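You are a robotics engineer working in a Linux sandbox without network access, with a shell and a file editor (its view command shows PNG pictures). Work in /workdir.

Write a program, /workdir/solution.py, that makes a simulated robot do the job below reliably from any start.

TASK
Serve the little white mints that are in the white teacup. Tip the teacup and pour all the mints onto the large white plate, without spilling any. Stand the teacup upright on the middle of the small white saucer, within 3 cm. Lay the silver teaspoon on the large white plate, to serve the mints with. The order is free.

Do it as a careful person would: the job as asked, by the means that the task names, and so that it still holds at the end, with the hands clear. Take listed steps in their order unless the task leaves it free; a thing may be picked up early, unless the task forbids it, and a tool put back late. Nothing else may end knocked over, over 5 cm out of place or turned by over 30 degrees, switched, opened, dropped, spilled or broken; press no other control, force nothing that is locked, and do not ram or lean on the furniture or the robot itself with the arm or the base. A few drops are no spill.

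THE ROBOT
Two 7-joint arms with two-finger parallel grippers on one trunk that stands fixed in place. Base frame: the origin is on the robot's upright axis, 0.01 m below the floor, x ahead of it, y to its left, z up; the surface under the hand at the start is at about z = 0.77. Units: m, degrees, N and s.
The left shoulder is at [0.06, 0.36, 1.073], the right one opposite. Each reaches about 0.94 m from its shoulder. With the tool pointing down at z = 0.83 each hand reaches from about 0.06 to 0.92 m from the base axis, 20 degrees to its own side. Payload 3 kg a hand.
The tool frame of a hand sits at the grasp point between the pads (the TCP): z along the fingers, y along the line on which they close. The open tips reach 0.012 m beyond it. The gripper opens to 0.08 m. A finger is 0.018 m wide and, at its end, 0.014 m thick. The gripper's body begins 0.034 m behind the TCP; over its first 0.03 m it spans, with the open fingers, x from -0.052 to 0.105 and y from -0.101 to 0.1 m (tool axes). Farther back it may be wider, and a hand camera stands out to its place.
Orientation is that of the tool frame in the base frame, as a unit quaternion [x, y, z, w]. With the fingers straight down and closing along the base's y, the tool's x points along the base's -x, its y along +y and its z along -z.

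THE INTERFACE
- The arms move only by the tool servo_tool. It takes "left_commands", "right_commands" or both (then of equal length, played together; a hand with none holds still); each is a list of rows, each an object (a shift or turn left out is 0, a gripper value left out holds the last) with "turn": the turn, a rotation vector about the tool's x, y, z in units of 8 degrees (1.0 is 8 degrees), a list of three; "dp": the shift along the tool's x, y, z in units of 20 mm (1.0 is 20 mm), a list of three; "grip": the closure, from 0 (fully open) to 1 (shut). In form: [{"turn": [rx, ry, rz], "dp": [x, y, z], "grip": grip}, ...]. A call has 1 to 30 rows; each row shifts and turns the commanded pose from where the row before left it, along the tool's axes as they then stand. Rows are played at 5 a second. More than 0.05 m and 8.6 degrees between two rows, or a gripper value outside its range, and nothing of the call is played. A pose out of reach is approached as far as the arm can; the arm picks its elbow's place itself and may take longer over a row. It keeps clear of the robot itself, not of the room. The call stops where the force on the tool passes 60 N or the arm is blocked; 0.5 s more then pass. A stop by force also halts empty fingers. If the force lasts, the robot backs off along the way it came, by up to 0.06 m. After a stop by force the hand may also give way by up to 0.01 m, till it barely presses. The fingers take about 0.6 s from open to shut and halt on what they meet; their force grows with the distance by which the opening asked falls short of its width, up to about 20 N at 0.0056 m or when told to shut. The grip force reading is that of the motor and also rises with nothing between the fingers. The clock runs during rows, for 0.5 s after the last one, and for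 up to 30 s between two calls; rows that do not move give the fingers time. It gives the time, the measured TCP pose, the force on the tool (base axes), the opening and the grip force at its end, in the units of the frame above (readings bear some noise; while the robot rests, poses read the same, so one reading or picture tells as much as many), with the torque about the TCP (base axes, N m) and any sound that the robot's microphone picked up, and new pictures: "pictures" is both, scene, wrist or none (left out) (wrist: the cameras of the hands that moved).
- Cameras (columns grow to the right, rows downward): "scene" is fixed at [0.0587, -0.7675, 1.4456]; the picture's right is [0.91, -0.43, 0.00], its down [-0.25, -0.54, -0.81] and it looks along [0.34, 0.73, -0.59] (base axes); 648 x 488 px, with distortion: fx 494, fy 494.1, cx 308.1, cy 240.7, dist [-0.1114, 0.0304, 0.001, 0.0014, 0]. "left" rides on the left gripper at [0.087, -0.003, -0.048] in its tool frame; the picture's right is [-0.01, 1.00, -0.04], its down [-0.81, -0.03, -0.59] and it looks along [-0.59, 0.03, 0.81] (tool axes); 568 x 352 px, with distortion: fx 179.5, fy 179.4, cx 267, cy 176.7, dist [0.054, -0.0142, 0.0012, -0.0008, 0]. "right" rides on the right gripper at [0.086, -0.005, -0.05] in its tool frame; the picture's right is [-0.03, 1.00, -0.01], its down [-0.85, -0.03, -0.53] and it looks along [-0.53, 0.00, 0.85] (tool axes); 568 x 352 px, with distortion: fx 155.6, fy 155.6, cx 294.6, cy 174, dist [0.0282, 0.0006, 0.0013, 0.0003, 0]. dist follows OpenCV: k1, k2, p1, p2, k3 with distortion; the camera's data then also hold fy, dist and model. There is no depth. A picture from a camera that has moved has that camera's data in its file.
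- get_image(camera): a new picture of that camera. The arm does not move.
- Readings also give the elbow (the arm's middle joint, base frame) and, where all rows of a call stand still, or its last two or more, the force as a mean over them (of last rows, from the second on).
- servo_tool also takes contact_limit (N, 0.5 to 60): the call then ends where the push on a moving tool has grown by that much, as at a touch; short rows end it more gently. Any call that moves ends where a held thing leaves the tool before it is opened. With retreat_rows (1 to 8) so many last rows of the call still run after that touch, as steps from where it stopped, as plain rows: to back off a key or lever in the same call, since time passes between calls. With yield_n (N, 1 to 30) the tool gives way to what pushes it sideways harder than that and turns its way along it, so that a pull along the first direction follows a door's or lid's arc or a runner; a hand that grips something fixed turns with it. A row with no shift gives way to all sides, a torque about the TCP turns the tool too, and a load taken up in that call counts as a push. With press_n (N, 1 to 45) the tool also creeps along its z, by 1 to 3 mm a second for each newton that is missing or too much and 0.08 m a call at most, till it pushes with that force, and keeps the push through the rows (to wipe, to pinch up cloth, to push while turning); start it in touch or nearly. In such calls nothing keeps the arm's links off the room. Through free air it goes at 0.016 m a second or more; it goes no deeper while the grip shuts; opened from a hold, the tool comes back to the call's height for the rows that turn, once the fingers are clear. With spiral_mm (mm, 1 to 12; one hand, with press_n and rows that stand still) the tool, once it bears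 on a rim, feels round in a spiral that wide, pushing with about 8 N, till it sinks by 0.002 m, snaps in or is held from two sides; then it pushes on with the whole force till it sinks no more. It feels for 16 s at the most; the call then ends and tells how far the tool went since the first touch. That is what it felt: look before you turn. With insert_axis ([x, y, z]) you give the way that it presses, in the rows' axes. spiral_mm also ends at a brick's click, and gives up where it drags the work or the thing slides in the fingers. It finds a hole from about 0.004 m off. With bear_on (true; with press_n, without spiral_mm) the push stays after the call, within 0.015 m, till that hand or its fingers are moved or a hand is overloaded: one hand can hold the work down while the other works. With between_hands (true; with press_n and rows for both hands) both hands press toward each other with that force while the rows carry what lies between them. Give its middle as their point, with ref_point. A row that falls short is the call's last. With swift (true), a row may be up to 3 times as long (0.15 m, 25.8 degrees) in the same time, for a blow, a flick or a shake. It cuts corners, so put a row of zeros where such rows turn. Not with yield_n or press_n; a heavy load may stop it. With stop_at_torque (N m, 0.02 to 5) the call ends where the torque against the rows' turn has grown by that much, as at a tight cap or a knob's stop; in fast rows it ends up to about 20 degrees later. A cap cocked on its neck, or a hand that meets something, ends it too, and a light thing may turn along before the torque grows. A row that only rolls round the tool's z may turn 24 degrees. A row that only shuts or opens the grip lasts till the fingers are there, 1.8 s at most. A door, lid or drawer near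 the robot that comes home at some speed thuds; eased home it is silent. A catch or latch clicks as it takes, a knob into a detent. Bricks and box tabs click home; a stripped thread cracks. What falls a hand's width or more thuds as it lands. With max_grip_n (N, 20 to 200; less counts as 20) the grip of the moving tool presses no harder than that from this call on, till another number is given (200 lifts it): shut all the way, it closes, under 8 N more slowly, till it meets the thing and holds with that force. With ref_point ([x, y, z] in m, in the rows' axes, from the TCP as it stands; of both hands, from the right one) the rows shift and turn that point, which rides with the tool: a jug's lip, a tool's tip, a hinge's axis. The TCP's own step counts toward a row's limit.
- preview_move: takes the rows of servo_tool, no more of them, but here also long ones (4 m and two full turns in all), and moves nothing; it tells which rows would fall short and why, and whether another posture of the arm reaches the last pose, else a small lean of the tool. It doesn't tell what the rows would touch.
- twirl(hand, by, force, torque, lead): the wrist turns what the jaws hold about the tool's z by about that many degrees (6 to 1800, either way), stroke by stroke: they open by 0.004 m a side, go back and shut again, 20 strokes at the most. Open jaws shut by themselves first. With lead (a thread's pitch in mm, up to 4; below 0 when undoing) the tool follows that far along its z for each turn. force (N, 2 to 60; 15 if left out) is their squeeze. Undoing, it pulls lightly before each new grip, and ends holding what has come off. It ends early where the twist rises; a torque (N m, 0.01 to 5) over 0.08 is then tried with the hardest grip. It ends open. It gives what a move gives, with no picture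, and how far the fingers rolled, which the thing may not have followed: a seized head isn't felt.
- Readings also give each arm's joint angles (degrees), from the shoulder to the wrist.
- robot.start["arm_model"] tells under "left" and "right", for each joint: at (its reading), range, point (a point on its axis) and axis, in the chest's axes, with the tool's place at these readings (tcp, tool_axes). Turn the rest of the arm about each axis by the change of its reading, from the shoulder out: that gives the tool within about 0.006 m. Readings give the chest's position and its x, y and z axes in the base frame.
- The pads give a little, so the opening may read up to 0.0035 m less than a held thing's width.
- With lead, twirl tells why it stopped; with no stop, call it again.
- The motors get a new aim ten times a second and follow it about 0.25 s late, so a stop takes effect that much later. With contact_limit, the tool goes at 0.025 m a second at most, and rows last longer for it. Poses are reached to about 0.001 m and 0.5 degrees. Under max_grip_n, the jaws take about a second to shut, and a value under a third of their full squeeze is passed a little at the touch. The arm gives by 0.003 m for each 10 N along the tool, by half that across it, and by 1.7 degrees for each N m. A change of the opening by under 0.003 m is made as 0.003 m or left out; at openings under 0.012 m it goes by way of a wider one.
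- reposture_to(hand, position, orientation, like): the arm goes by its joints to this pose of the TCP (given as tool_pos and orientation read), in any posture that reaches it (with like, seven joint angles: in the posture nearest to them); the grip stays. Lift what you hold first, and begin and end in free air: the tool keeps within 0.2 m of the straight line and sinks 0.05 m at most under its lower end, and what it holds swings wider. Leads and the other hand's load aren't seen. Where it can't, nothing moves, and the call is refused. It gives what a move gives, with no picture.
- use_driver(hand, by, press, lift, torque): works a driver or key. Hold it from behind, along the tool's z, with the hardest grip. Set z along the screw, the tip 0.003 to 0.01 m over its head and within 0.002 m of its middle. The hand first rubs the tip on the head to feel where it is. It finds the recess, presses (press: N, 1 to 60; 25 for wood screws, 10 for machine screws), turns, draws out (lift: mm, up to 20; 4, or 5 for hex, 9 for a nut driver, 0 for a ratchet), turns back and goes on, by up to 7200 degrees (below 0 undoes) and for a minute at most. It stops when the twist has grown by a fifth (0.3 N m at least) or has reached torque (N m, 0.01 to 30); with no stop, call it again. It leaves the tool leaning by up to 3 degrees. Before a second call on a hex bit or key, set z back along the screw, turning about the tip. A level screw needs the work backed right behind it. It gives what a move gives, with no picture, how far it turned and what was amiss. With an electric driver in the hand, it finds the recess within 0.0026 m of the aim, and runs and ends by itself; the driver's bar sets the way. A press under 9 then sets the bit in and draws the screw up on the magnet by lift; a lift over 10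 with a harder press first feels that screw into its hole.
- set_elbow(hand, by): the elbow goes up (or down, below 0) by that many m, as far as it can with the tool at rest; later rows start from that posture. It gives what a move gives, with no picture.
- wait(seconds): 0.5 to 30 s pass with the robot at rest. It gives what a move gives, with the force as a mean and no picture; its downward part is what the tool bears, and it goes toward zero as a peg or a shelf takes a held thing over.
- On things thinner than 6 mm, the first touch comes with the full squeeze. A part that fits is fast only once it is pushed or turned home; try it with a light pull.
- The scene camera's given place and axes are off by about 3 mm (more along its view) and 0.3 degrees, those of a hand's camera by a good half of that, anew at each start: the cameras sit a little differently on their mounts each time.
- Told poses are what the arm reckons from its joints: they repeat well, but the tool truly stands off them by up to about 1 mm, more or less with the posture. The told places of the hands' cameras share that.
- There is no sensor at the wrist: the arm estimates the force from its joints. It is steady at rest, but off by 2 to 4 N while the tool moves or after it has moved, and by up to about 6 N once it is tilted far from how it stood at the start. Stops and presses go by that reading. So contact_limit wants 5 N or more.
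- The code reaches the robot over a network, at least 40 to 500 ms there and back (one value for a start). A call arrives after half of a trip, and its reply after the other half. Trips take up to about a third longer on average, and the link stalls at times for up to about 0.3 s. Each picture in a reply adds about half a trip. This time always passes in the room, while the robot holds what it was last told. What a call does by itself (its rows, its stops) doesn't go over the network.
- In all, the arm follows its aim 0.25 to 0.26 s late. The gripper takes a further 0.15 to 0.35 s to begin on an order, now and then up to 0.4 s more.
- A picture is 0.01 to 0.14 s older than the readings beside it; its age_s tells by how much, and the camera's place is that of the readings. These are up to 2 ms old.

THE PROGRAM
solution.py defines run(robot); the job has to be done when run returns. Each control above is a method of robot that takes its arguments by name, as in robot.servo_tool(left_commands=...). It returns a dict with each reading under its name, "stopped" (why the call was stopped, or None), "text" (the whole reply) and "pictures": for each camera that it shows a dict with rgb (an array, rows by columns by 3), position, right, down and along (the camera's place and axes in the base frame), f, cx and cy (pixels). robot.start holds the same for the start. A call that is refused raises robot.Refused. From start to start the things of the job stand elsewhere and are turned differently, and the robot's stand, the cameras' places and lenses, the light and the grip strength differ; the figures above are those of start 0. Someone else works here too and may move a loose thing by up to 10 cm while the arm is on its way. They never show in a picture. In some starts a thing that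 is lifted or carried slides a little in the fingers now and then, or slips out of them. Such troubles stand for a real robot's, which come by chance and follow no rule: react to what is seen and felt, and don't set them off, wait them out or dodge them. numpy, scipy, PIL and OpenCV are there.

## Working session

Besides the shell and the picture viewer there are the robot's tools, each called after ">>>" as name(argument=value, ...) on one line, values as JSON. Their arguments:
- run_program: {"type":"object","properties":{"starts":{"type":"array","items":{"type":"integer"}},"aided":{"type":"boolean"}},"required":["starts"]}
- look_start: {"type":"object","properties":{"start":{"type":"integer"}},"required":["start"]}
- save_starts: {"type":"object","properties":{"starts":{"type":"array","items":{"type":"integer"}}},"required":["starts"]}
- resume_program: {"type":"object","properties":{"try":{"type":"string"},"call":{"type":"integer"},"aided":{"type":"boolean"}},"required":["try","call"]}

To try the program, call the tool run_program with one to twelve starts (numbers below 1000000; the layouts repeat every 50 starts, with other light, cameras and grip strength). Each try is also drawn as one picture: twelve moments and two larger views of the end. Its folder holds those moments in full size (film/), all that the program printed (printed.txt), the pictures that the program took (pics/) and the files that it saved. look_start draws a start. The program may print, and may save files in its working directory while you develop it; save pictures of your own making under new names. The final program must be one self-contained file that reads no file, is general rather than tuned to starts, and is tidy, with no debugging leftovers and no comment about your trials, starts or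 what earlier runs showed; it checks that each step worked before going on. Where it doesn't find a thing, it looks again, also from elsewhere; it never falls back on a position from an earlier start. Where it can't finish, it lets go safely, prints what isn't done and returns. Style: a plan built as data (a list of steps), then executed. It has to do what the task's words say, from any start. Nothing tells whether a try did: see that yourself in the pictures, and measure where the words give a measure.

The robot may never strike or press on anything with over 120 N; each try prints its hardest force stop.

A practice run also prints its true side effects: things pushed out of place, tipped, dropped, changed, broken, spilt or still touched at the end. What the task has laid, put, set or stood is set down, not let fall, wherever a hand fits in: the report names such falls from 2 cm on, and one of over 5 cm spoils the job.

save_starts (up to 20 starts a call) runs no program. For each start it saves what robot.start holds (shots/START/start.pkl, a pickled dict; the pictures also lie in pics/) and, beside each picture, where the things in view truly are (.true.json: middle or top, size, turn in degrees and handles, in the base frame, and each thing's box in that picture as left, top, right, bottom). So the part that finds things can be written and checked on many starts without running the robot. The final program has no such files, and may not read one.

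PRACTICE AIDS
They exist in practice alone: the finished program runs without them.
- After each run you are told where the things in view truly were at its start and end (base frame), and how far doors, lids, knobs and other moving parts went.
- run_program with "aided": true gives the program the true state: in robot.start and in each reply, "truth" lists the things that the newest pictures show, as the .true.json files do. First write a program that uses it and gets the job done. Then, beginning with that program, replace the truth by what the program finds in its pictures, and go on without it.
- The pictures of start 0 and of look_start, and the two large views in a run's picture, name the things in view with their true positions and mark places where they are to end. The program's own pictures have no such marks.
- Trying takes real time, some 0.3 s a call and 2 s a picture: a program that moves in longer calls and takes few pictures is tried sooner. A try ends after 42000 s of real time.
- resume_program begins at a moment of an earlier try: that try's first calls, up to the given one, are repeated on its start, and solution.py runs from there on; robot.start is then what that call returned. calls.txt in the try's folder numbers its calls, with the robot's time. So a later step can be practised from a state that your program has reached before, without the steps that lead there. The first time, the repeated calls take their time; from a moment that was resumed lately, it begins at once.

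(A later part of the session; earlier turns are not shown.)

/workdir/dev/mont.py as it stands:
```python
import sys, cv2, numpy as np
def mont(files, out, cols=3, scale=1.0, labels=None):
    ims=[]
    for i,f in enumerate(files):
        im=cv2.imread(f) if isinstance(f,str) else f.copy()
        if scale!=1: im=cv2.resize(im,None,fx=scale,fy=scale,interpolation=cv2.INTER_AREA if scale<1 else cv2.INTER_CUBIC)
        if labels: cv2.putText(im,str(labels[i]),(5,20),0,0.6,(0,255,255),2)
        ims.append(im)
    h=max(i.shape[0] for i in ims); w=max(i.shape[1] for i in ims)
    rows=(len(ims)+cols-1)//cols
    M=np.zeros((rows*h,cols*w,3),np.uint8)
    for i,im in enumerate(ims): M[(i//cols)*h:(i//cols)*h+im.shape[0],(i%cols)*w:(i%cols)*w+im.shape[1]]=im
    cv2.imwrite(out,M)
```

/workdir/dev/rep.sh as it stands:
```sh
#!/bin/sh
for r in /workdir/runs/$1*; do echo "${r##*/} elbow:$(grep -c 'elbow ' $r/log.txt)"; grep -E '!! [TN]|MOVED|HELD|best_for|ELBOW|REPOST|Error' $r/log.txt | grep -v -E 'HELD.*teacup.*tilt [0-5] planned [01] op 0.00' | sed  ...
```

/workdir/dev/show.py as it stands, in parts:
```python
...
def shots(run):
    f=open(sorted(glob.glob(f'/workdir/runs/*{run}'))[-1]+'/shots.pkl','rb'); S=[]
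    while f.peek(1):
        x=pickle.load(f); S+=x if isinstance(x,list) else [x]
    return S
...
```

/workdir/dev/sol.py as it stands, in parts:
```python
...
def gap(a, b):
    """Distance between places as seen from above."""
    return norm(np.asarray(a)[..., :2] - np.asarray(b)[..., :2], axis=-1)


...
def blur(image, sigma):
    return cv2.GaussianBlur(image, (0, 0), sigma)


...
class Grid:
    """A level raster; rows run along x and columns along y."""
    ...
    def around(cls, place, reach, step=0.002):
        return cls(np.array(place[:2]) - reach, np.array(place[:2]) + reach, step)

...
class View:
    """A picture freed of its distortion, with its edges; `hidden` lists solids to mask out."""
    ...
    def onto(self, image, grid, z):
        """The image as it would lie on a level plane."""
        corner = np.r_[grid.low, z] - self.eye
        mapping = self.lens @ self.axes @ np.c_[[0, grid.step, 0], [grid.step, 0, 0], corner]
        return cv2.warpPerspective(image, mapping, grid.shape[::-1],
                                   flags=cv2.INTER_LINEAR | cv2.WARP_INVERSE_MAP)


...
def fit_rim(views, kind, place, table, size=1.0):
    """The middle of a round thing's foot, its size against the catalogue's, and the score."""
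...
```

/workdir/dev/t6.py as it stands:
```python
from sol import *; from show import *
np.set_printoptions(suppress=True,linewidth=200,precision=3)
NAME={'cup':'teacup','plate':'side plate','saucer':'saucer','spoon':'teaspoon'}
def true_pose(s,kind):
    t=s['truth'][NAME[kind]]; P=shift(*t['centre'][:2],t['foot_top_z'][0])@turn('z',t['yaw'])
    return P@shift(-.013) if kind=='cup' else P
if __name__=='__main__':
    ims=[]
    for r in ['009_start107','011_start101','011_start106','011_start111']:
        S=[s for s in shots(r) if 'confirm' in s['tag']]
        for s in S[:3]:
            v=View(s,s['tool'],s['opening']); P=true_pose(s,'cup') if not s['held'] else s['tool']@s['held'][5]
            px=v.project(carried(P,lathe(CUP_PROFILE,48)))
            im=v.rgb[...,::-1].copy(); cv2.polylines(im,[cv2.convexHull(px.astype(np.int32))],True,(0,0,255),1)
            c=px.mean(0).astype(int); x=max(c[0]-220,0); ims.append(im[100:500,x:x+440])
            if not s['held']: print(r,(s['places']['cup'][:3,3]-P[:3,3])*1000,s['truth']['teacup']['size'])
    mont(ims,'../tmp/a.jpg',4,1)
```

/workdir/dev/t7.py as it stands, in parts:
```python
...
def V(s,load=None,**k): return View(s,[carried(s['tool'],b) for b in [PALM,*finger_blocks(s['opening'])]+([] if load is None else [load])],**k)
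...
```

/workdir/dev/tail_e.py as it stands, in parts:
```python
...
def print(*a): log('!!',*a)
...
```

>>> run_program(starts=[100,152,159,153,162,166], aided=true)

```text
start 100: the program ran to its end; ended at 709 s after 301 calls; force stops 0; side effects: none; picture: runs/020_start100/film.png
truly, at the start (base frame, m): teacup middle [0.466, 0.086, 0.801], turned -167.0 degrees; side plate middle [0.346, -0.34, 0.78], turned 55.0 degrees; saucer top [0.396, 0.289, 0.776], turned 59.0 degrees; teaspoon middle [0.715, 0.135, 0.777], turned 102.0 degrees; tumbler middle [0.587, 0.172, 0.816], turned 42.0 degrees; mug middle [0.704, 0.288, 0.817], turned -148.0 degrees; tea timer middle [0.72, -0.017, 0.828], turned 85.0 degrees; sugar bowl lid middle [0.854, 0.143, 0.846], turned 77.0 degrees; mug middle [0.575, 0.39, 0.817], turned -156.0 degrees; teapot lid middle [0.919, 0.283, 0.899], turned 100.0 degrees; sugar bowl middle [0.854, 0.143, 0.802], turned 77.0 degrees; milk jug middle [0.775, 0.404, 0.82], turned -141.0 degrees; saucer middle [0.396, 0.289, 0.78], turned 59.0 degrees; poetry book middle [0.612, -0.419, 0.802], turned 78.0 degrees; teapot middle [0.92, 0.28, 0.829], turned 100.0 degrees; travel book middle [0.612, -0.419, 0.782], turned 91.0 degrees
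truly, at the end (base frame, m): teacup middle [0.398, 0.28, 0.807], turned -90.0 degrees; side plate middle [0.346, -0.34, 0.78], turned 55.0 degrees; teaspoon middle [0.342, -0.361, 0.783], turned 180.0 degrees; water jug middle [0.613, 0.624, 0.875], turned 53.0 degrees; mug middle [0.575, 0.39, 0.817], turned -156.0 degrees; napkin middle [0.601, -0.751, 0.771], its own corners [[0.706, -0.849, 0.77], [0.706, -0.843, 0.771], [0.698, -0.845, 0.772], [0.695, -0.848, 0.774]], 26% lying open
truly, parts that move: kettle lid turns from 0 (shut) to 82 (open) degrees: -0 at the start, -0 to -0 on the way, -0 at the end

start 152: the program ran to its end; ended at 428 s after 189 calls; force stops 0; side effects: none; picture: runs/020_start152/film.png
truly, at the start (base frame, m): teacup middle [0.641, 0.001, 0.791], turned -178.0 degrees; side plate middle [0.37, -0.446, 0.77], turned -3.0 degrees; saucer top [0.455, -0.091, 0.766], turned 19.0 degrees; teaspoon middle [0.815, 0.088, 0.767], turned -82.0 degrees; poetry book middle [0.614, -0.486, 0.791], turned 51.0 degrees; travel book middle [0.614, -0.486, 0.771], turned 64.0 degrees; tea timer middle [0.779, -0.048, 0.823], turned 62.0 degrees; tumbler middle [0.654, 0.181, 0.806], turned 75.0 degrees; saucer middle [0.455, -0.091, 0.77], turned 19.0 degrees; mug middle [0.706, 0.289, 0.807], turned 139.0 degrees; sugar bowl lid middle [0.91, 0.084, 0.836], turned 74.0 degrees
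truly, at the end (base frame, m): teacup middle [0.449, -0.1, 0.797], turned -153.0 degrees; side plate middle [0.367, -0.439, 0.77], turned -2.0 degrees; teaspoon middle [0.342, -0.429, 0.773], turned -118.0 degrees; poetry book middle [0.614, -0.486, 0.791], turned 51.0 degrees
truly, parts that move: kettle lid turns from 0 (shut) to 82 (open) degrees: -0 at the start, -0 to -0 on the way, -0 at the end

start 159: the program ran to its end; ended at 472 s after 216 calls; force stops 0; side effects: none; picture: runs/020_start159/film.png
truly, at the start (base frame, m): teacup middle [0.595, -0.097, 0.791], turned 126.0 degrees; side plate middle [0.378, -0.453, 0.77], turned -163.0 degrees; saucer top [0.418, 0.127, 0.766], turned -33.0 degrees; teaspoon middle [0.785, 0.215, 0.767], turned 77.0 degrees; tumbler middle [0.685, 0.169, 0.806], turned 53.0 degrees; poetry book middle [0.642, -0.489, 0.792], turned 97.0 degrees; saucer middle [0.418, 0.127, 0.77], turned -33.0 degrees; tea timer middle [0.749, 0.003, 0.821], turned 108.0 degrees; travel book middle [0.642, -0.489, 0.772], turned 110.0 degrees; mug middle [0.702, 0.296, 0.808], turned -153.0 degrees
truly, at the end (base frame, m): teacup middle [0.398, 0.133, 0.797], turned 156.0 degrees; side plate middle [0.376, -0.454, 0.77], turned -164.0 degrees; teaspoon middle [0.364, -0.478, 0.774], turned -29.0 degrees; napkin middle [0.573, -0.722, 0.762], its own corners [[0.67, -0.828, 0.761], [0.67, -0.822, 0.762], [0.663, -0.823, 0.763], [0.659, -0.826, 0.764]], 26% lying open
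truly, parts that move: kettle lid turns from 0 (shut) to 82 (open) degrees: -0 at the start, -0 to -0 on the way, -0 at the end; spray bottle trigger turns from 0 (shut) to 20 (open) degrees: -0 at the start, -0 to -0 on the way, -0 at the end

start 153: the program ran to its end; ended at 382 s after 184 calls; force stops 0; side effects: none; picture: runs/020_start153/film.png
truly, at the start (base frame, m): teacup middle [0.677, -0.28, 0.784], turned -176.0 degrees; side plate middle [0.4, -0.382, 0.763], turned 177.0 degrees; saucer top [0.453, -0.103, 0.759], turned -157.0 degrees; teaspoon middle [0.836, 0.124, 0.76], turned 75.0 degrees; tumbler middle [0.685, 0.056, 0.799], turned 136.0 degrees; saucer middle [0.453, -0.103, 0.763], turned -157.0 degrees; tea timer middle [0.778, -0.03, 0.815], turned 29.0 degrees
truly, at the end (base frame, m): teacup middle [0.449, -0.113, 0.79], turned -122.0 degrees; side plate middle [0.399, -0.38, 0.763], turned 179.0 degrees; teaspoon middle [0.389, -0.363, 0.768], turned 31.0 degrees
truly, parts that move: kettle lid turns from 0 (shut) to 82 (open) degrees: -0 at the start, -0 to -0 on the way, -0 at the end

start 162: the program ran to its end; ended at 494 s after 202 calls; force stops 0; side effects: spilled 2 ml, and the words allow no drop; something was spilt; picture: runs/020_start162/film.png
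truly, at the start (base frame, m): teacup middle [0.619, -0.096, 0.792], turned 22.0 degrees; side plate middle [0.376, -0.326, 0.771], turned -177.0 degrees; saucer top [0.351, 0.02, 0.767], turned -135.0 degrees; teaspoon middle [0.796, 0.266, 0.768], turned -92.0 degrees; tumbler middle [0.623, 0.269, 0.807], turned 111.0 degrees; tea timer middle [0.73, 0.033, 0.82], turned 80.0 degrees; mug middle [0.696, 0.362, 0.809], turned 168.0 degrees; sugar bowl lid middle [0.886, 0.197, 0.837], turned 54.0 degrees; poetry book middle [0.603, -0.446, 0.793], turned 69.0 degrees; sugar bowl middle [0.886, 0.197, 0.794], turned 54.0 degrees; travel book middle [0.603, -0.446, 0.773], turned 82.0 degrees; lid middle [0.987, 0.137, 0.868], turned 59.0 degrees; mug middle [0.655, 0.499, 0.809], turned 99.0 degrees; teapot lid middle [0.931, 0.402, 0.89], turned 154.0 degrees; tea tin middle [0.987, 0.137, 0.818], turned 59.0 degrees; milk jug middle [0.769, 0.523, 0.811], turned 145.0 degrees
truly, at the end (base frame, m): teacup middle [0.356, 0.031, 0.798], turned 56.0 degrees; side plate middle [0.375, -0.326, 0.771], turned -177.0 degrees; teaspoon middle [0.368, -0.336, 0.778], turned -136.0 degrees; napkin middle [0.598, -0.697, 0.763], its own corners [[0.7, -0.798, 0.762], [0.7, -0.791, 0.763], [0.693, -0.793, 0.764], [0.689, -0.796, 0.765]], 26% lying open; poetry book middle [0.603, -0.446, 0.793], turned 69.0 degrees

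start 166: the program ran to its end; ended at 412 s after 195 calls; force stops 0; side effects: spilled 1 ml, and the words allow no drop; picture: runs/020_start166/film.png
truly, at the start (base frame, m): teacup middle [0.386, 0.025, 0.793], turned 129.0 degrees; side plate middle [0.315, -0.259, 0.772], turned 100.0 degrees; saucer top [0.36, 0.24, 0.768], turned 161.0 degrees; teaspoon middle [0.784, 0.366, 0.769], turned 76.0 degrees; poetry book middle [0.652, -0.298, 0.794], turned 28.0 degrees; travel book middle [0.652, -0.298, 0.774], turned 41.0 degrees; tumbler middle [0.58, 0.312, 0.808], turned 139.0 degrees; tea timer middle [0.76, 0.202, 0.824], turned 40.0 degrees; saucer middle [0.36, 0.24, 0.772], turned 161.0 degrees; wooden tray middle [0.91, -0.071, 0.791], turned 84.0 degrees; mug middle [0.672, 0.471, 0.81], turned 159.0 degrees; sugar bowl lid middle [0.863, 0.267, 0.838], turned 54.0 degrees; lid middle [0.911, -0.467, 0.85], turned 54.0 degrees
truly, at the end (base frame, m): side plate middle [0.315, -0.259, 0.772], turned 100.0 degrees; teaspoon middle [0.336, -0.264, 0.775], turned -103.0 degrees; napkin middle [0.58, -0.601, 0.764], its own corners [[0.678, -0.705, 0.763], [0.679, -0.699, 0.764], [0.671, -0.701, 0.765], [0.668, -0.703, 0.766]], 26% lying open
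truly, parts that move: spray bottle trigger turns from 0 (shut) to 20 (open) degrees: -0 at the start, -0 to -0 on the way, -0 at the end
```

```bash
cd /workdir; dev/rep.sh 020; grep -h '^mem' runs/020*/log.txt | tr '\n' ' '; grep -h reposture runs/020*/log.txt | sed -E 's/ +/ /g' | cut -c1-150 | head -12
```

```text
020_start100 elbow:4
 # best_for right cup 0.55 1.0 w 0.005 o 0.032 x -0.034 ypr [-120. 5. -40.]
 HELD 159.0 teacup [-3. 1. -3.] tilt 3 planned 3 op 0.005
 HELD 188.8 teacup [-1. 4. -2.] tilt 33 planned 28 op 0.0045
!! the cup has slipped in the fingers
 HELD 209.2 teacup [ 6. -5. -4.] tilt 0 planned 0 op 0.0226
 # best_for right cup 0.54 1.0 w 0.005 o 0.032 x -0.015 ypr [-155. 5. -40.]
 # best_for left spoon 0.56 0.6 w 0.036 o 0.06 x 0.038 ypr [-144. 0. 10.]
 HELD 618.5 teaspoon [-3. -0. 1.] tilt 0 planned 1 op 0.032
 HELD 621.3 teaspoon [-2. -3. 0.] tilt 2 planned 1 op 0.0307
 HELD 628.5 teaspoon [ 1. -8. 0.] tilt 2 planned 1 op 0.029
020_start152 elbow:1
 # best_for right cup 0.16 1.0 w 0.005 o 0.032 x -0.03 ypr [-130. 5. -40.]
 HELD 163.2 teacup [-3. 2. 2.] tilt 96 planned 95 op 0.0041
 # best_for left spoon 0.11 0.19 w 0.006 o 0.03 x -0.026 ypr [ 10. 0. -20.]
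 MOVED 336.1 teaspoon [0.815 0.088 0.767] -82.0 -> [0.819 0.089 0.767] -75.0 15
 HELD 337.4 teaspoon [ 2. -1. 0.] tilt 15 planned 1 op 0.006
 MOVED 366.8 side plate [0.37 -0.446 0.77] -3.0 -> [0.367 -0.439 0.77] -2.0 0
 HELD 366.8 teaspoon [ 2. -3. -2.] tilt 87 planned 1 op 0.0012
 HELD 368.5 teaspoon [-2. 2. -3.] tilt 5 planned 0 op 0.0242
020_start153 elbow:4
 # best_for right cup 0.84 1.0 w 0.005 o 0.032 x -0.019 ypr [-150. 5. -40.]
 HELD 130.8 teacup [-4. -1. -5.] tilt 102 planned 102 op 0.0046
 HELD 164.0 teacup [-3. 1. -7.] tilt 43 planned 43 op 0.0046
 # best_for left spoon 0.09 0.14 w 0.006 o 0.03 x -0.004 ypr [ 10. -14. -0.]
 MOVED 293.9 teaspoon [0.836 0.124 0.76] 75.0 -> [0.837 0.124 0.761] 85.0 15
 HELD 295.1 teaspoon [ 0. -1. -4.] tilt 15 planned 0 op 0.0053
020_start159 elbow:1
 # best_for right cup 0.73 1.0 w 0.005 o 0.032 x -0.039 ypr [-70. 5. -40.]
 HELD 131.2 teacup [-3. -1. -2.] tilt 96 planned 95 op 0.0046
 HELD 162.0 teacup [-1. -4. -1.] tilt 125 planned 130 op 0.0043
 HELD 194.3 teacup [-3. -0. -2.] tilt 6 planned 6 op 0.0043
 HELD 195.9 teacup [ -1. -13. -5.] tilt 0 planned 6 op 0.0223
 # best_for left spoon 0.01 0.21 w 0.006 o 0.05 x 0.023 ypr [-160. -12. -10.]
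 MOVED 337.7 teaspoon [0.785 0.215 0.767] 77.0 -> [0.796 0.219 0.768] 73.0 18
 HELD 338.9 teaspoon [-3. 2. 2.] tilt 18 planned 0 op 0.0346
 HELD 351.6 teaspoon [-5. -6. 2.] tilt 18 planned 0 op 0.0314
 # best_for right spoon 0.63 1.0 w 0.006 o 0.03 x 0.013 ypr [ 0. 0. 30.]
 HELD 430.0 teaspoon [ 1. 1. -1.] tilt 18 planned 0 op 0.0046
 HELD 446.2 teaspoon [ 1. 7. -4.] tilt 13 planned 0 op 0.0226
020_start162 elbow:3
 # best_for right cup 0.77 1.0 w 0.005 o 0.032 x -0.012 ypr [-160. 5. -40.]
 HELD 150.6 teacup [-2. 2. 3.] tilt 102 planned 102 op 0.0047
 # best_for left spoon 0.47 0.63 w 0.034 o 0.06 x 0.037 ypr [-150. 0. 20.]
 MOVED 399.3 teaspoon [0.796 0.266 0.768] -92.0 -> [0.769 0.252 0.769] -62.0 8
 HELD 400.6 teaspoon [ 10. -16. 1.] tilt 8 planned 0 op 0.0266
020_start166 elbow:3
 # best_for left cup 0.38 1.0 w 0.005 o 0.032 x 0.027 ypr [ 45. 5. -40.]
 # best_for left spoon 0.62 0.67 w 0.034 o 0.06 x 0.038 ypr [-150. 0. 10.]
 HELD 309.0 teaspoon [-3. -0. 2.] tilt 5 planned 0 op 0.03
mem 673 mem 613 mem 613 mem 613 mem 613 mem 613  reposture 34.2 57.2 left [ -9 34 39 92 -25 36 -171] [ 22 28 2 93 7 34 -190] [ 24 28 0 93 9 34 -191] [0.752 0.042 1.043] 
 reposture 57.2 59.2 right [ -35 18 30 113 -18 24 -162] [ -6 16 1 114 1 22 -175] [ -6 16 0 114 1 23 -176] [ 0.745 -0.43 1.033] 
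 reposture 113.1 115.0 left [-10 -32 -27 140 -15 70 12] [-40 -29 -1 140 0 69 -1] [-41 -29 0 140 0 69 -1] [0.36 0.621 1.121] 
 reposture 263.9 291.1 left [ -20 45 55 92 -47 39 -160] [ 22 30 3 94 7 30 -191] [ 24 30 0 94 9 30 -192] [0.752 0.041 1.012] 
 reposture 291.1 294.1 right [ -62 34 63 107 -42 45 -149] [ -8 17 2 110 0 36 -175] [ -6 17 0 110 1 36 -176] [ 0.731 -0.43 1.014] 
 reposture 309.8 311.6 left [-11 -32 -26 140 -14 70 12] [-40 -29 -1 140 0 69 0] [-41 -29 0 140 0 68 -1] [0.361 0.62 1.12 ] 
 reposture 34.1 56.8 left [ 1 31 29 94 -30 33 -155] [ 24 28 2 95 -8 30 -168] [ 26 28 0 95 -6 29 -169] [0.748 0.03 1.035] 
 reposture 56.8 58.4 right [ -33 18 28 112 -24 25 -159] [ -6 16 0 113 -6 24 -171] [ -6 16 0 113 -6 23 -171] [ 0.745 -0.434 1.032] 
 reposture 28.8 50.0 left [ 0 31 29 94 -25 32 -170] [ 22 27 2 95 -2 30 -184] [ 24 28 0 95 -1 30 -185] [0.753 0.046 1.037] 
 reposture 50.0 51.4 right [ -30 17 26 110 -17 32 -162] [ -6 16 1 110 -4 32 -170] [ -5 15 0 111 -4 31 -171] [ 0.741 -0.424 1.039] 
 reposture 28.6 49.8 left [ 2 31 28 88 -22 46 -165] [ 23 28 2 89 -4 43 -176] [ 25 28 0 89 -3 43 -176] [0.742 0.045 1.044] 
 reposture 49.8 52.3 right [ -40 19 35 108 -8 37 -180] [ -9 16 2 108 8 37 -191] [ -7 16 0 108 9 37 -191] [ 0.738 -0.437 1.041] 
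```

```bash
cd /workdir/dev && cat > plate.py <<'E'
from t6 import *
import sys
def top(s,P,R=.15,z=.012,step=.0008):
    v=View(s,zoom=1.5); lens=np.array([[s['f'],0,s['cx']],[0,s['fy'],s['cy']],[0,0,1]])
    im=cv2.undistort(s['rgb'],lens,np.array(s['dist'],float)); v.lens=lens
    return v.onto(im,Grid.around(P[:3,3],R,step),P[2,3]+z)[::-1,::-1,::-1].copy()
if __name__=='__main__':
    ims=[];L=[]
    for r in sys.argv[2:]:
        A=shots(r)
        for key in('take_spoon/locate','spoon_is_on_plate')[2-int(sys.argv[1]):]:
            S=[s for s in A if s['tag'].startswith(key)]
            if S: ims.append(top(S[-1],true_pose(S[-1],'plate'))); L.append(r[-3:]+key[:6])
    mont(ims,'../tmp/a.jpg',4,1,L)
E
python plate.py 2 020_start162 020_start166 020_start152 020_start153 020_start159 020_start100
```

```text
(no output)
```

View /workdir/tmp/a.jpg

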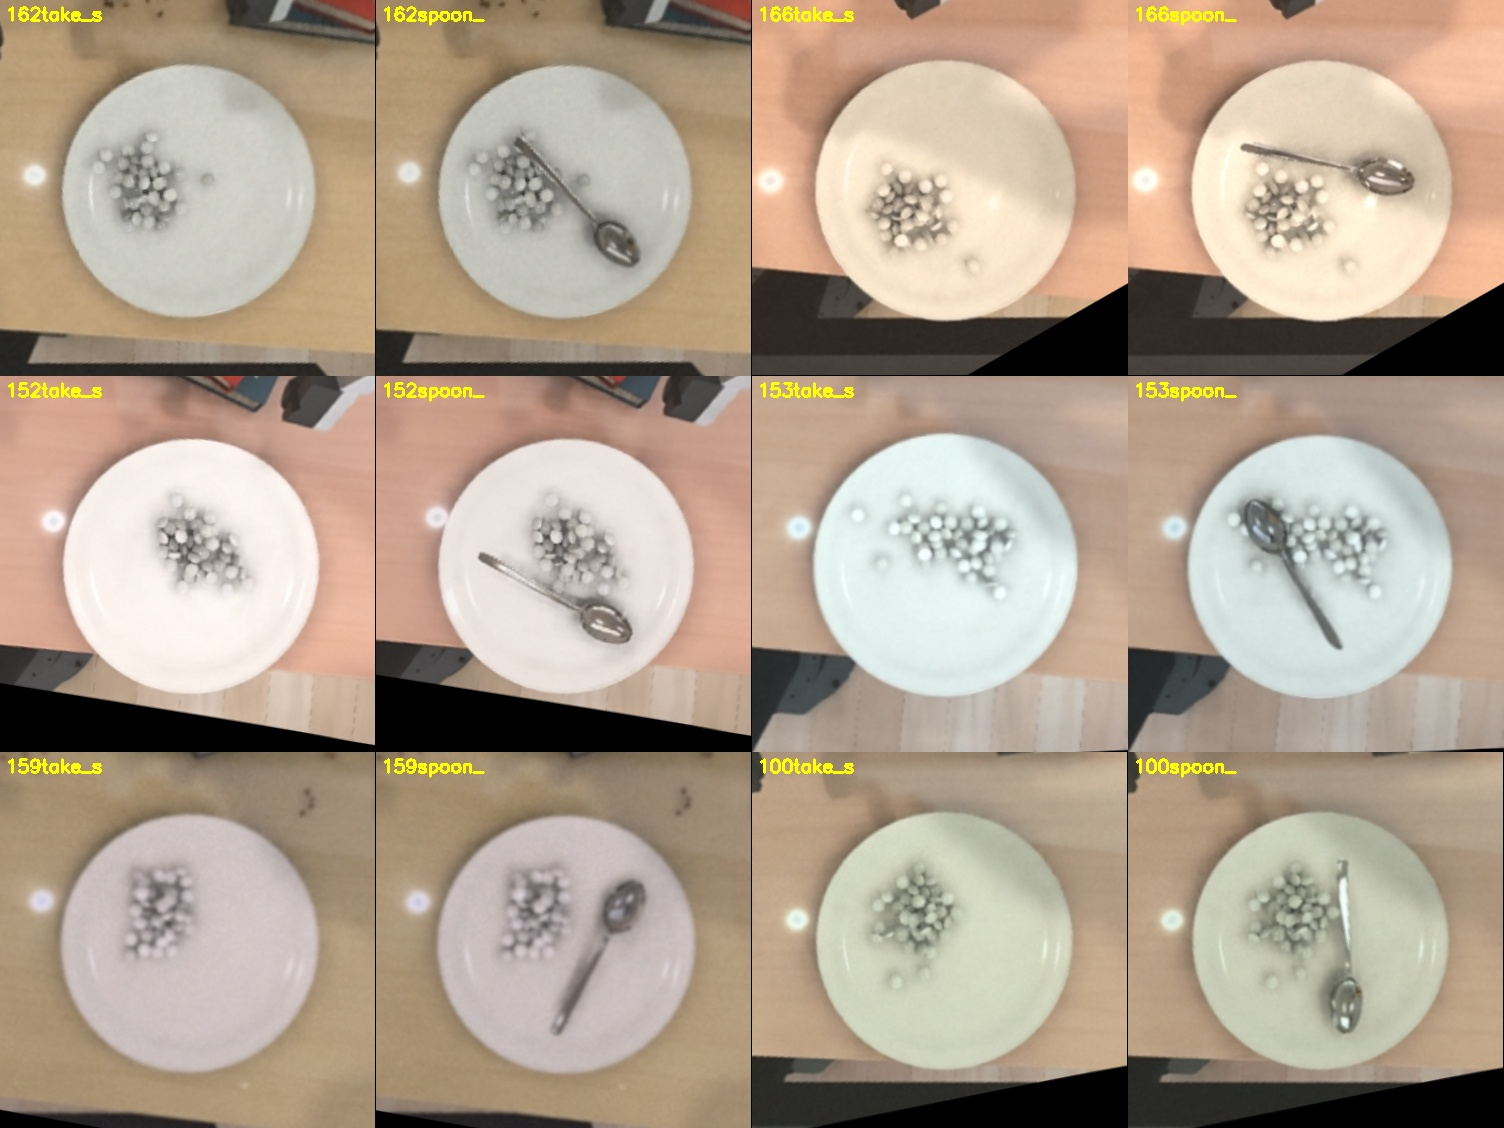

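```bash
cd /workdir/dev && cat > heap.py <<'E'
from t7 import *
import sys,glob
def heap(S):
    P=true_pose(S[-1],'plate'); vs=[V(s,zoom=2) for s in S]
    foot=fit_rim(vs,'plate',P[:3,3],P[2,3])[0]
    g=Grid.around(foot,.095,.0005); zs=np.arange(0,.04,.001); vol=[];tex=[]
    for z in zs:
        L=np.array([v.onto(v.grey,g,foot[2]+z) for v in vs]); L=np.array([blur(l,1)-blur(l,8) for l in L])
        m=L.mean(0); e=blur(m*m,6); vol.append(e/blur((L*L).mean(0),6)); tex.append(e)
    vol=np.array(vol); H=zs[vol.argmax(0)]; T=np.max(tex,0)*(gap(g.places,foot)<.08)
    ok=(T>.12*T.max())&(vol.max(0)>.75)
    return H,ok
for d in [d for a in sys.argv[1:] for d in sorted(glob.glob('../runs/'+a+'*'))]:
    try: A=shots(d[8:])
    except Exception: continue
    S=[s for s in A if s['tag'].startswith(('take_spoon/locate','locate'))][:4]
    if not S: continue
    H,ok=heap(S); h=H[ok]*1000
    print(d[8:],'area %.0f'%(ok.sum()*.0025),'pct',np.percentile(h,[10,50,90,98]).round(),'cm2 above',[round(float((h>t).sum()*.0025),1) for t in(16,18,20,22,24,26)])
E
(python heap.py 018 019 > ../tmp/o1 & python heap.py 020 >../tmp/o2; wait; cat ../tmp/o1 ../tmp/o2); ls ../runs/020_start162/film | tr '\n' ' '; grep -i -h -E "thud|click" ../runs/020_start16*/log.txt | cut -c1-200 | head -5
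cat > t13.py <<'E'
from t6 import *
ims=[];L=[]
for r in('020_start162','020_start166'):
    A=shots(r)
    S=[s for s in A if s['tag'].startswith('pour/check')]
    for s in S[2:10]: ims.append(s['rgb'][150:,130:450,::-1]); L.append(round(np.degrees(np.arccos((s['tool']@s['held'][1])[2,2]))))
mont(ims,'../tmp/a.jpg',4,1.1,L)
E
python t13.py
```

```text
018_start100 area 30 pct [ 8. 10. 13. 15.] cm2 above [0.0, 0.0, 0.0, 0.0, 0.0, 0.0]
018_start103 area 12 pct [ 9. 14. 17. 20.] cm2 above [2.4, 1.1, 0.0, 0.0, 0.0, 0.0]
018_start111 area 28 pct [ 9. 11. 14. 16.] cm2 above [0.2, 0.0, 0.0, 0.0, 0.0, 0.0]
019_start111 area 15 pct [11. 16. 20. 21.] cm2 above [7.2, 5.0, 0.9, 0.0, 0.0, 0.0]
019_start155 area 18 pct [ 9. 12. 16. 19.] cm2 above [1.3, 0.9, 0.0, 0.0, 0.0, 0.0]
019_start158 area 19 pct [10. 14. 18. 19.] cm2 above [3.9, 1.9, 0.0, 0.0, 0.0, 0.0]
019_start159 area 31 pct [ 9. 12. 18. 20.] cm2 above [6.3, 4.7, 0.0, 0.0, 0.0, 0.0]
019_start164 area 31 pct [ 9. 11. 17. 20.] cm2 above [3.2, 2.3, 0.2, 0.0, 0.0, 0.0]
019_start168 area 17 pct [ 9. 14. 19. 20.] cm2 above [5.3, 4.0, 0.2, 0.0, 0.0, 0.0]
020_start100 area 18 pct [ 8. 13. 18. 19.] cm2 above [3.3, 2.0, 0.0, 0.0, 0.0, 0.0]
020_start152 area 18 pct [ 9. 13. 16. 17.] cm2 above [1.0, 0.0, 0.0, 0.0, 0.0, 0.0]
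020_start153 area 26 pct [ 9. 11. 14. 16.] cm2 above [0.4, 0.0, 0.0, 0.0, 0.0, 0.0]
020_start159 area 26 pct [ 9. 13. 19. 22.] cm2 above [6.7, 5.5, 1.4, 0.4, 0.0, 0.0]
020_start162 area 14 pct [ 9. 13. 16. 17.] cm2 above [1.4, 0.0, 0.0, 0.0, 0.0, 0.0]
020_start166 area 27 pct [ 8. 12. 20. 23.] cm2 above [6.1, 4.9, 2.5, 1.0, 0.5, 0.5]
00_0s.png 01_27s.png 02_62s.png 03_90s.png 04_120s.png 05_142s.png 06_177s.png 07_209s.png 08_267s.png 09_336s.png 10_399s.png 11_494s.png 
```

View /workdir/tmp/a.jpg

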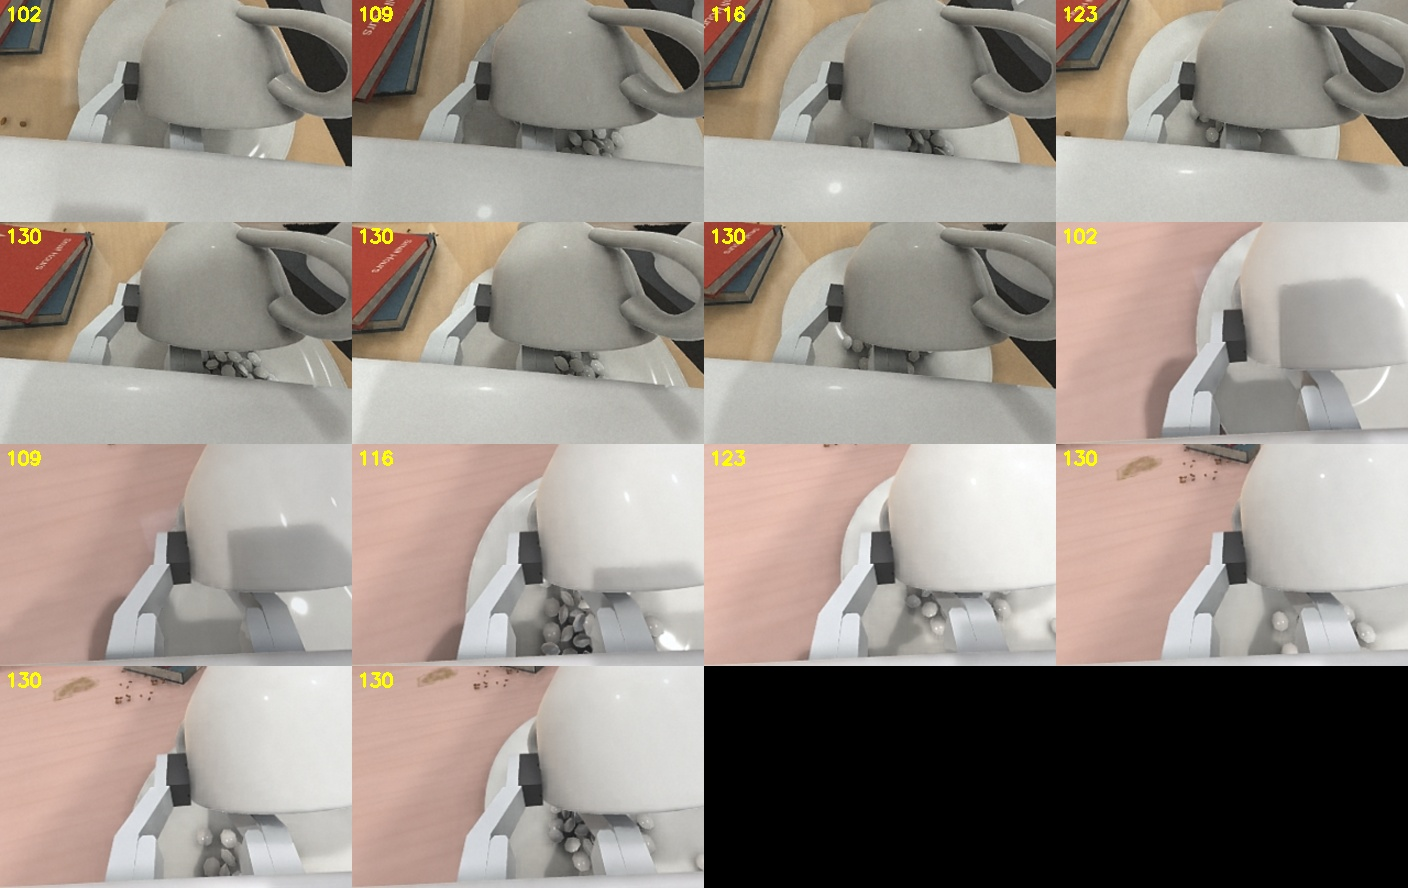

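```bash
cd /workdir/dev && cat > t13.py <<'E'
from t6 import *
A=shots('020_start162')
S=[s for s in A if s['tag'].startswith('take_spoon/locate')][:4]+[s for s in A if s['tag'].startswith('cup_is_empty')][:2]
mont([s['rgb'][:300,40:540,::-1] for s in S],'../tmp/a.jpg',2,1.6)
E
python t13.py; grep -E 'choose|find_mints' ../runs/020_start16*/log.txt | cut -c18-120
```

```text
162/log.txt:== take_for cup choose_stand choose_pour
162/log.txt:   # find_mints 13
162/log.txt:   # choose ('choose_pour', 0.77, (80, 315, 0.1))
162/log.txt:== set_down choose_stand
162/log.txt:   # choose ('choose_stand', 1.0, '')
162/log.txt:   # find_mints 0
162/log.txt:   # find_mints 0
162/log.txt:   # find_mints 24
162/log.txt:== take_for spoon choose_lay
162/log.txt:== set_down choose_lay
162/log.txt:   # choose ('choose_lay', 0.99, '')
162/log.txt:   # find_mints 26
166/log.txt:== take_for cup choose_stand choose_pour
166/log.txt:   # find_mints 13
166/log.txt:   # choose ('choose_pour', 0.55, (170, 270, 0))
166/log.txt:== set_down choose_stand
166/log.txt:   # choose ('choose_stand', 0.99, '')
166/log.txt:   # find_mints 0
166/log.txt:   # find_mints 0
166/log.txt:   # find_mints 23
166/log.txt:== take_for spoon choose_lay
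166/log.txt:== set_down choose_lay
166/log.txt:   # choose ('choose_lay', 0.92, '')
166/log.txt:   # find_mints 26
```

View /workdir/tmp/a.jpg

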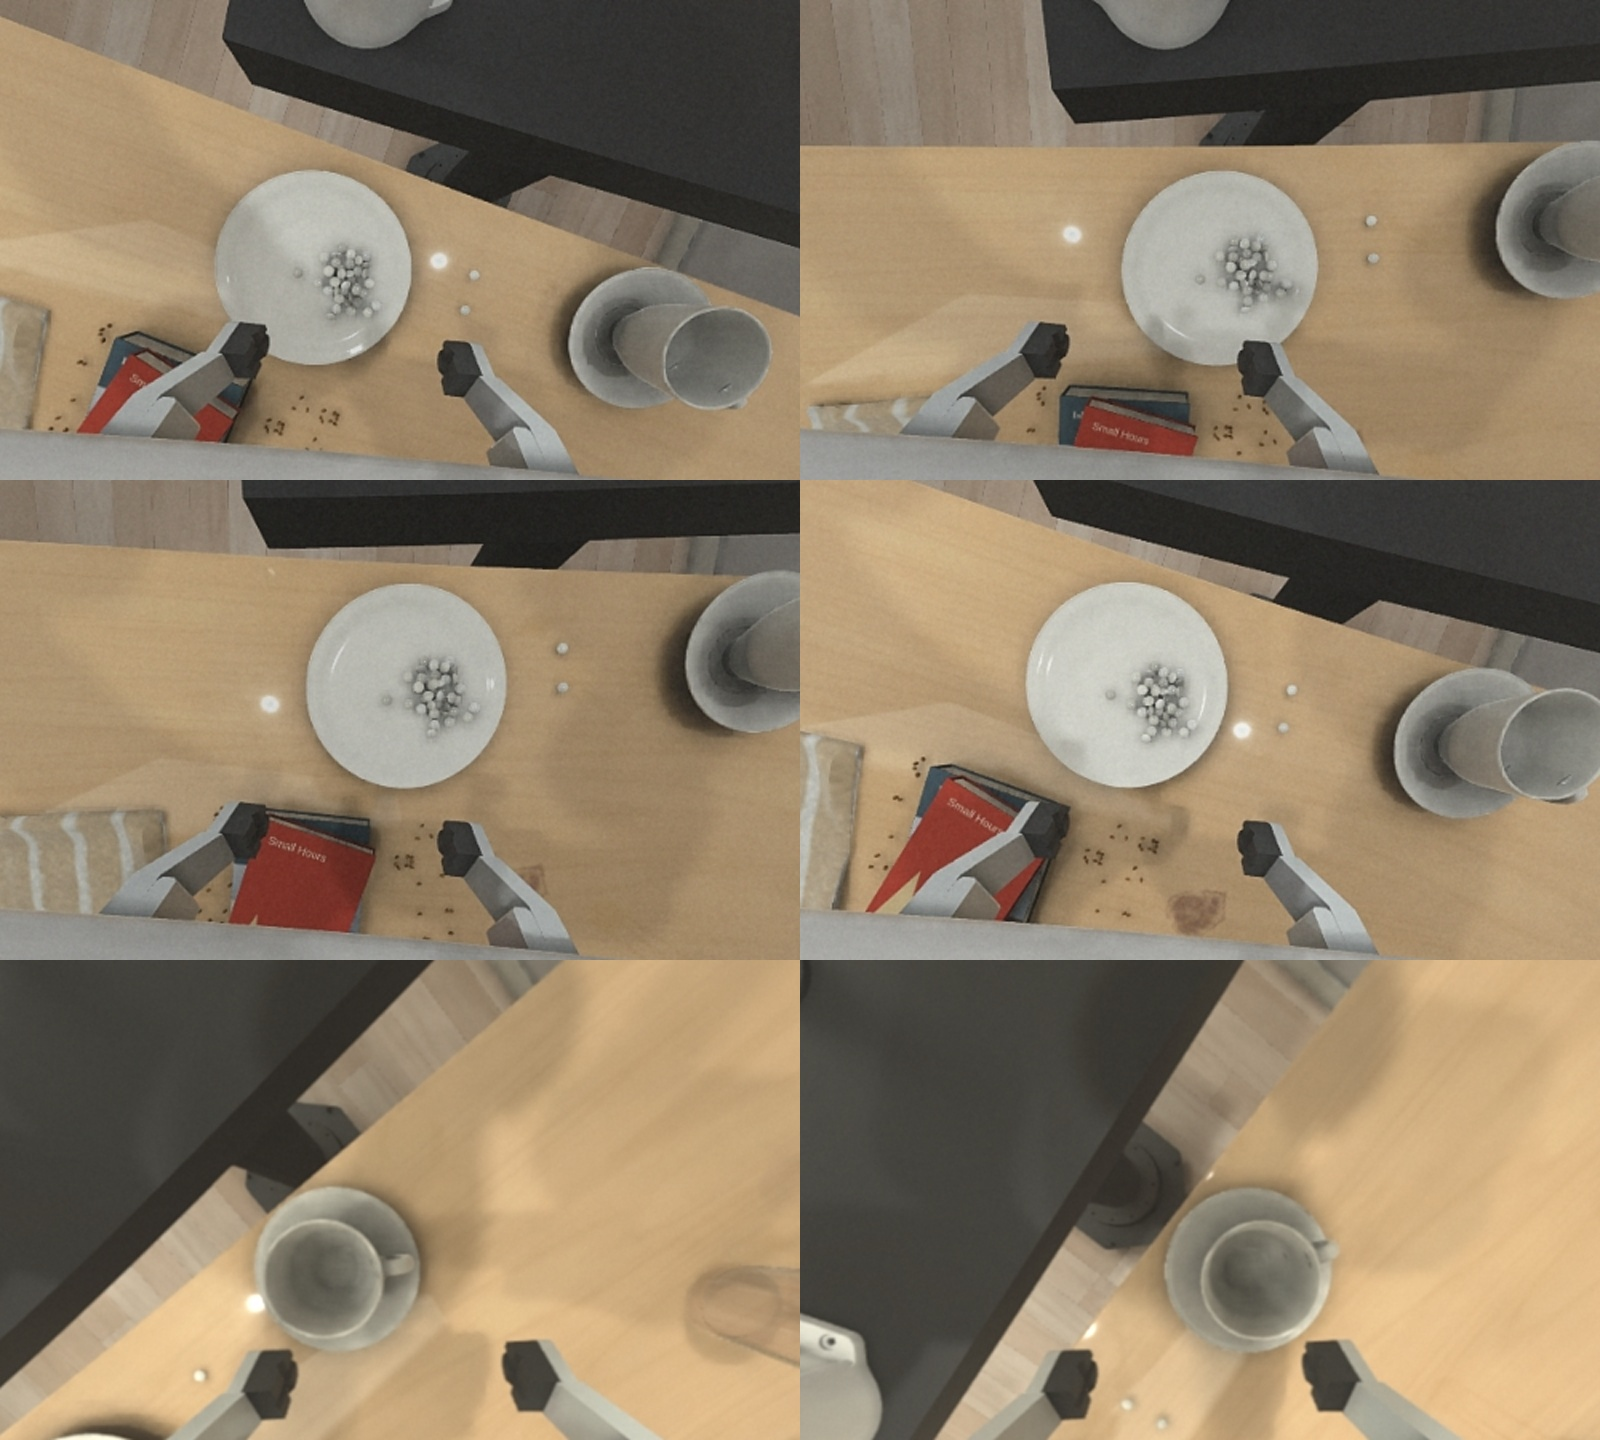

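```bash
cd /workdir/dev
awk '$1+0>135 && $1+0<196' ../runs/020_start162/log.txt | sed -E 's/ +/ /g' | cut -c1-62; grep -n -E ' 1(3[5-9]|4[0-9])\.' ../runs/020_start162/calls.txt | cut -c1-60 | tr '\n' ';'; python - <<'E'
from mont import *
F=[cv2.imread('../runs/020_start162/film/'+f) for f in('05_142s.png','06_177s.png','07_209s.png')]
print(F[0].shape); mont(F,'../tmp/a.jpg',2,800/F[0].shape[1])
E
```

```text
 136.6 r 4 [ 0.503 -0.319 0.856] F [0.5, -0.2, -3.0] op 0.0047
 137.5 r 1 [ 0.502 -0.317 0.854] F [-0.2, -0.9, -1.8] op 0.004
 139.8 r 4 [ 0.468 -0.333 0.834] F [-0.4, -0.2, -1.8] op 0.004
 141.0 r 2 [ 0.45 -0.34 0.827] F [-0.8, 0.8, -4.4] op 0.0047 q
 146.2 r 14 [ 0.412 -0.328 0.822] F [-1.6, 1.4, -3.4] op 0.004
 150.6 r 14 [ 0.424 -0.314 0.824] F [-1.8, 2.2, -2.9] op 0.004
 154.9 r 14 [ 0.446 -0.348 0.822] F [-1.0, 1.5, -3.7] op 0.004
 159.2 r 14 [ 0.423 -0.327 0.829] F [-1.8, 1.7, -3.0] op 0.004
 163.7 r 14 [ 0.417 -0.294 0.834] F [-0.2, 2.3, -2.6] op 0.004
 168.0 r 14 [ 0.447 -0.323 0.84 ] F [-0.8, 1.5, -4.8] op 0.004
 172.4 r 14 [ 0.435 -0.326 0.839] F [-1.2, 3.1, -4.3] op 0.004
 176.8 r 14 [ 0.423 -0.292 0.841] F [-0.1, 1.6, -4.1] op 0.004
 180.5 r 11 [ 0.438 -0.333 0.839] F [-2.1, 2.2, -5.6] op 0.004
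 187.3 r 30 [ 0.499 -0.316 0.868] F [-0.4, -1.5, -1.7] op 0.00
 191.5 r 17 [ 0.502 -0.321 0.871] F [1.0, -0.1, -2.7] op 0.004
 195.7 r 4 [ 0.503 -0.291 0.868] F [0.0, -1.0, -1.4] op 0.0047
66:66 136.6 s servo_tool;67:67 137.5 s servo_tool;68:68 137.8 s get_image;69:69 139.8 s servo_tool;70:70 141.0 s servo_tool;71:71 141.3 s get_image;72:72 141.9 s get_image;73:73 146.2 s servo_tool;74:74 146.5 s get_image;(400, 640, 3)
```

View /workdir/tmp/a.jpg

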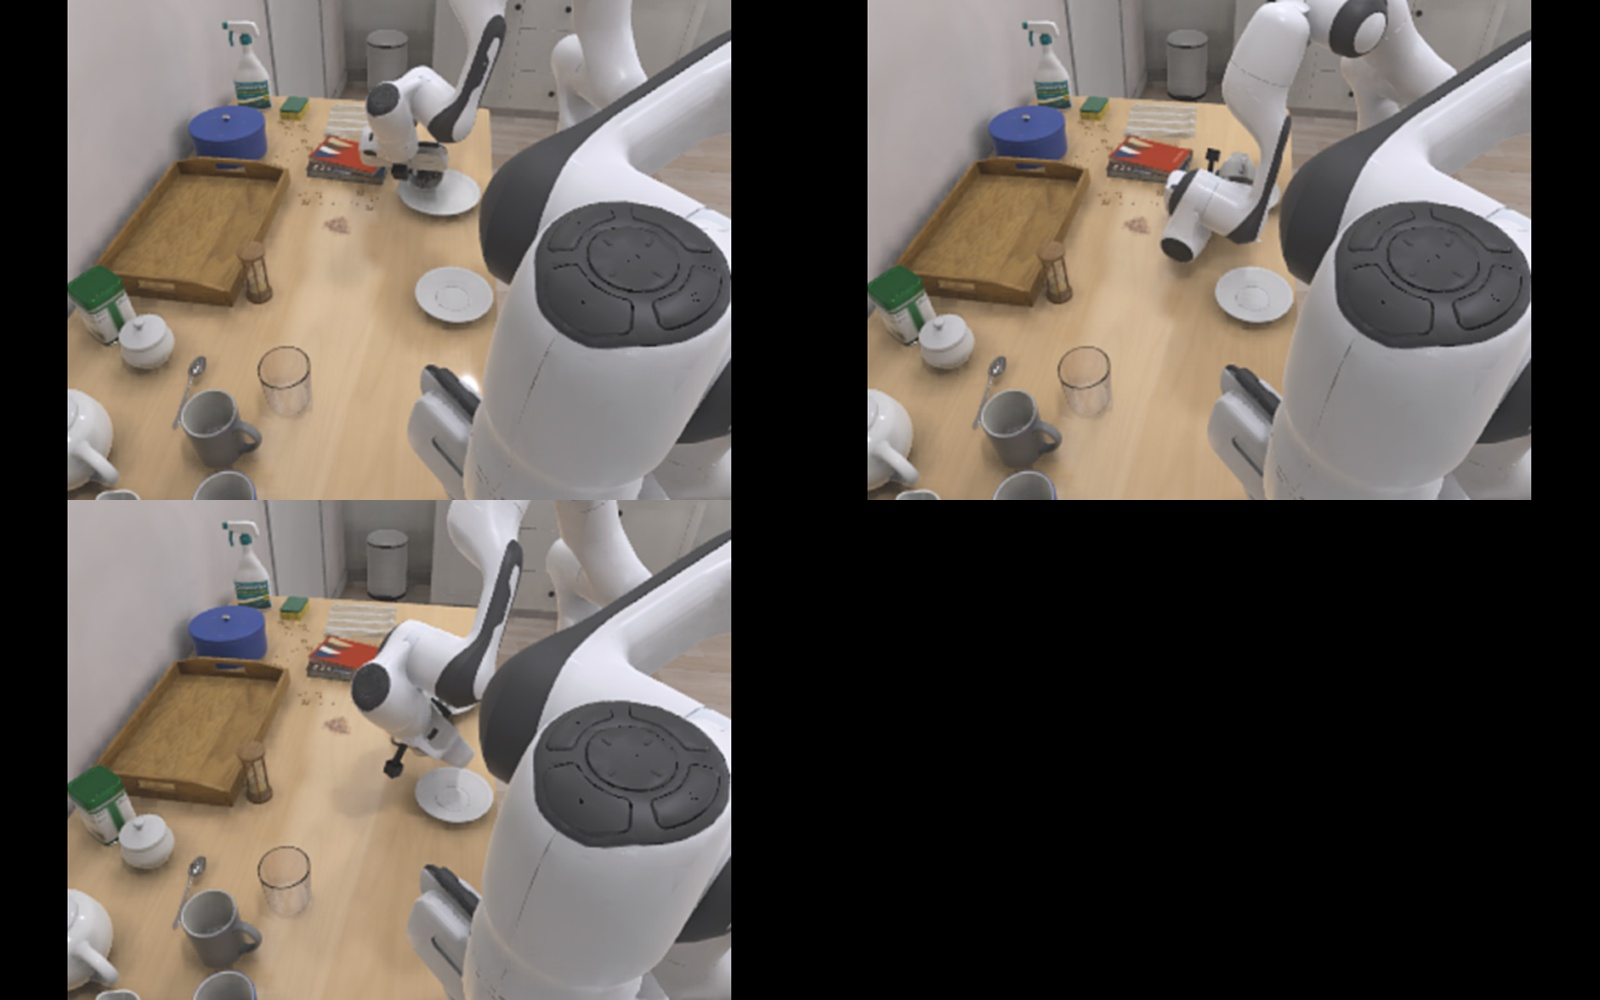

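```bash
cd /workdir && cat > solution.py <<'E'
def run(robot):
    robot.wait(seconds=1)
E
sed -n '75,86p' runs/020_start162/calls.txt | tr '\n' ';'
```

```text
75 150.6 s servo_tool;76 150.8 s get_image;77 154.9 s servo_tool;78 155.1 s get_image;79 159.2 s servo_tool;80 159.5 s get_image;81 163.7 s servo_tool;82 164.0 s get_image;83 168.0 s servo_tool;84 168.2 s get_image;85 172.4 s servo_tool;86 172.7 s get_image;
```

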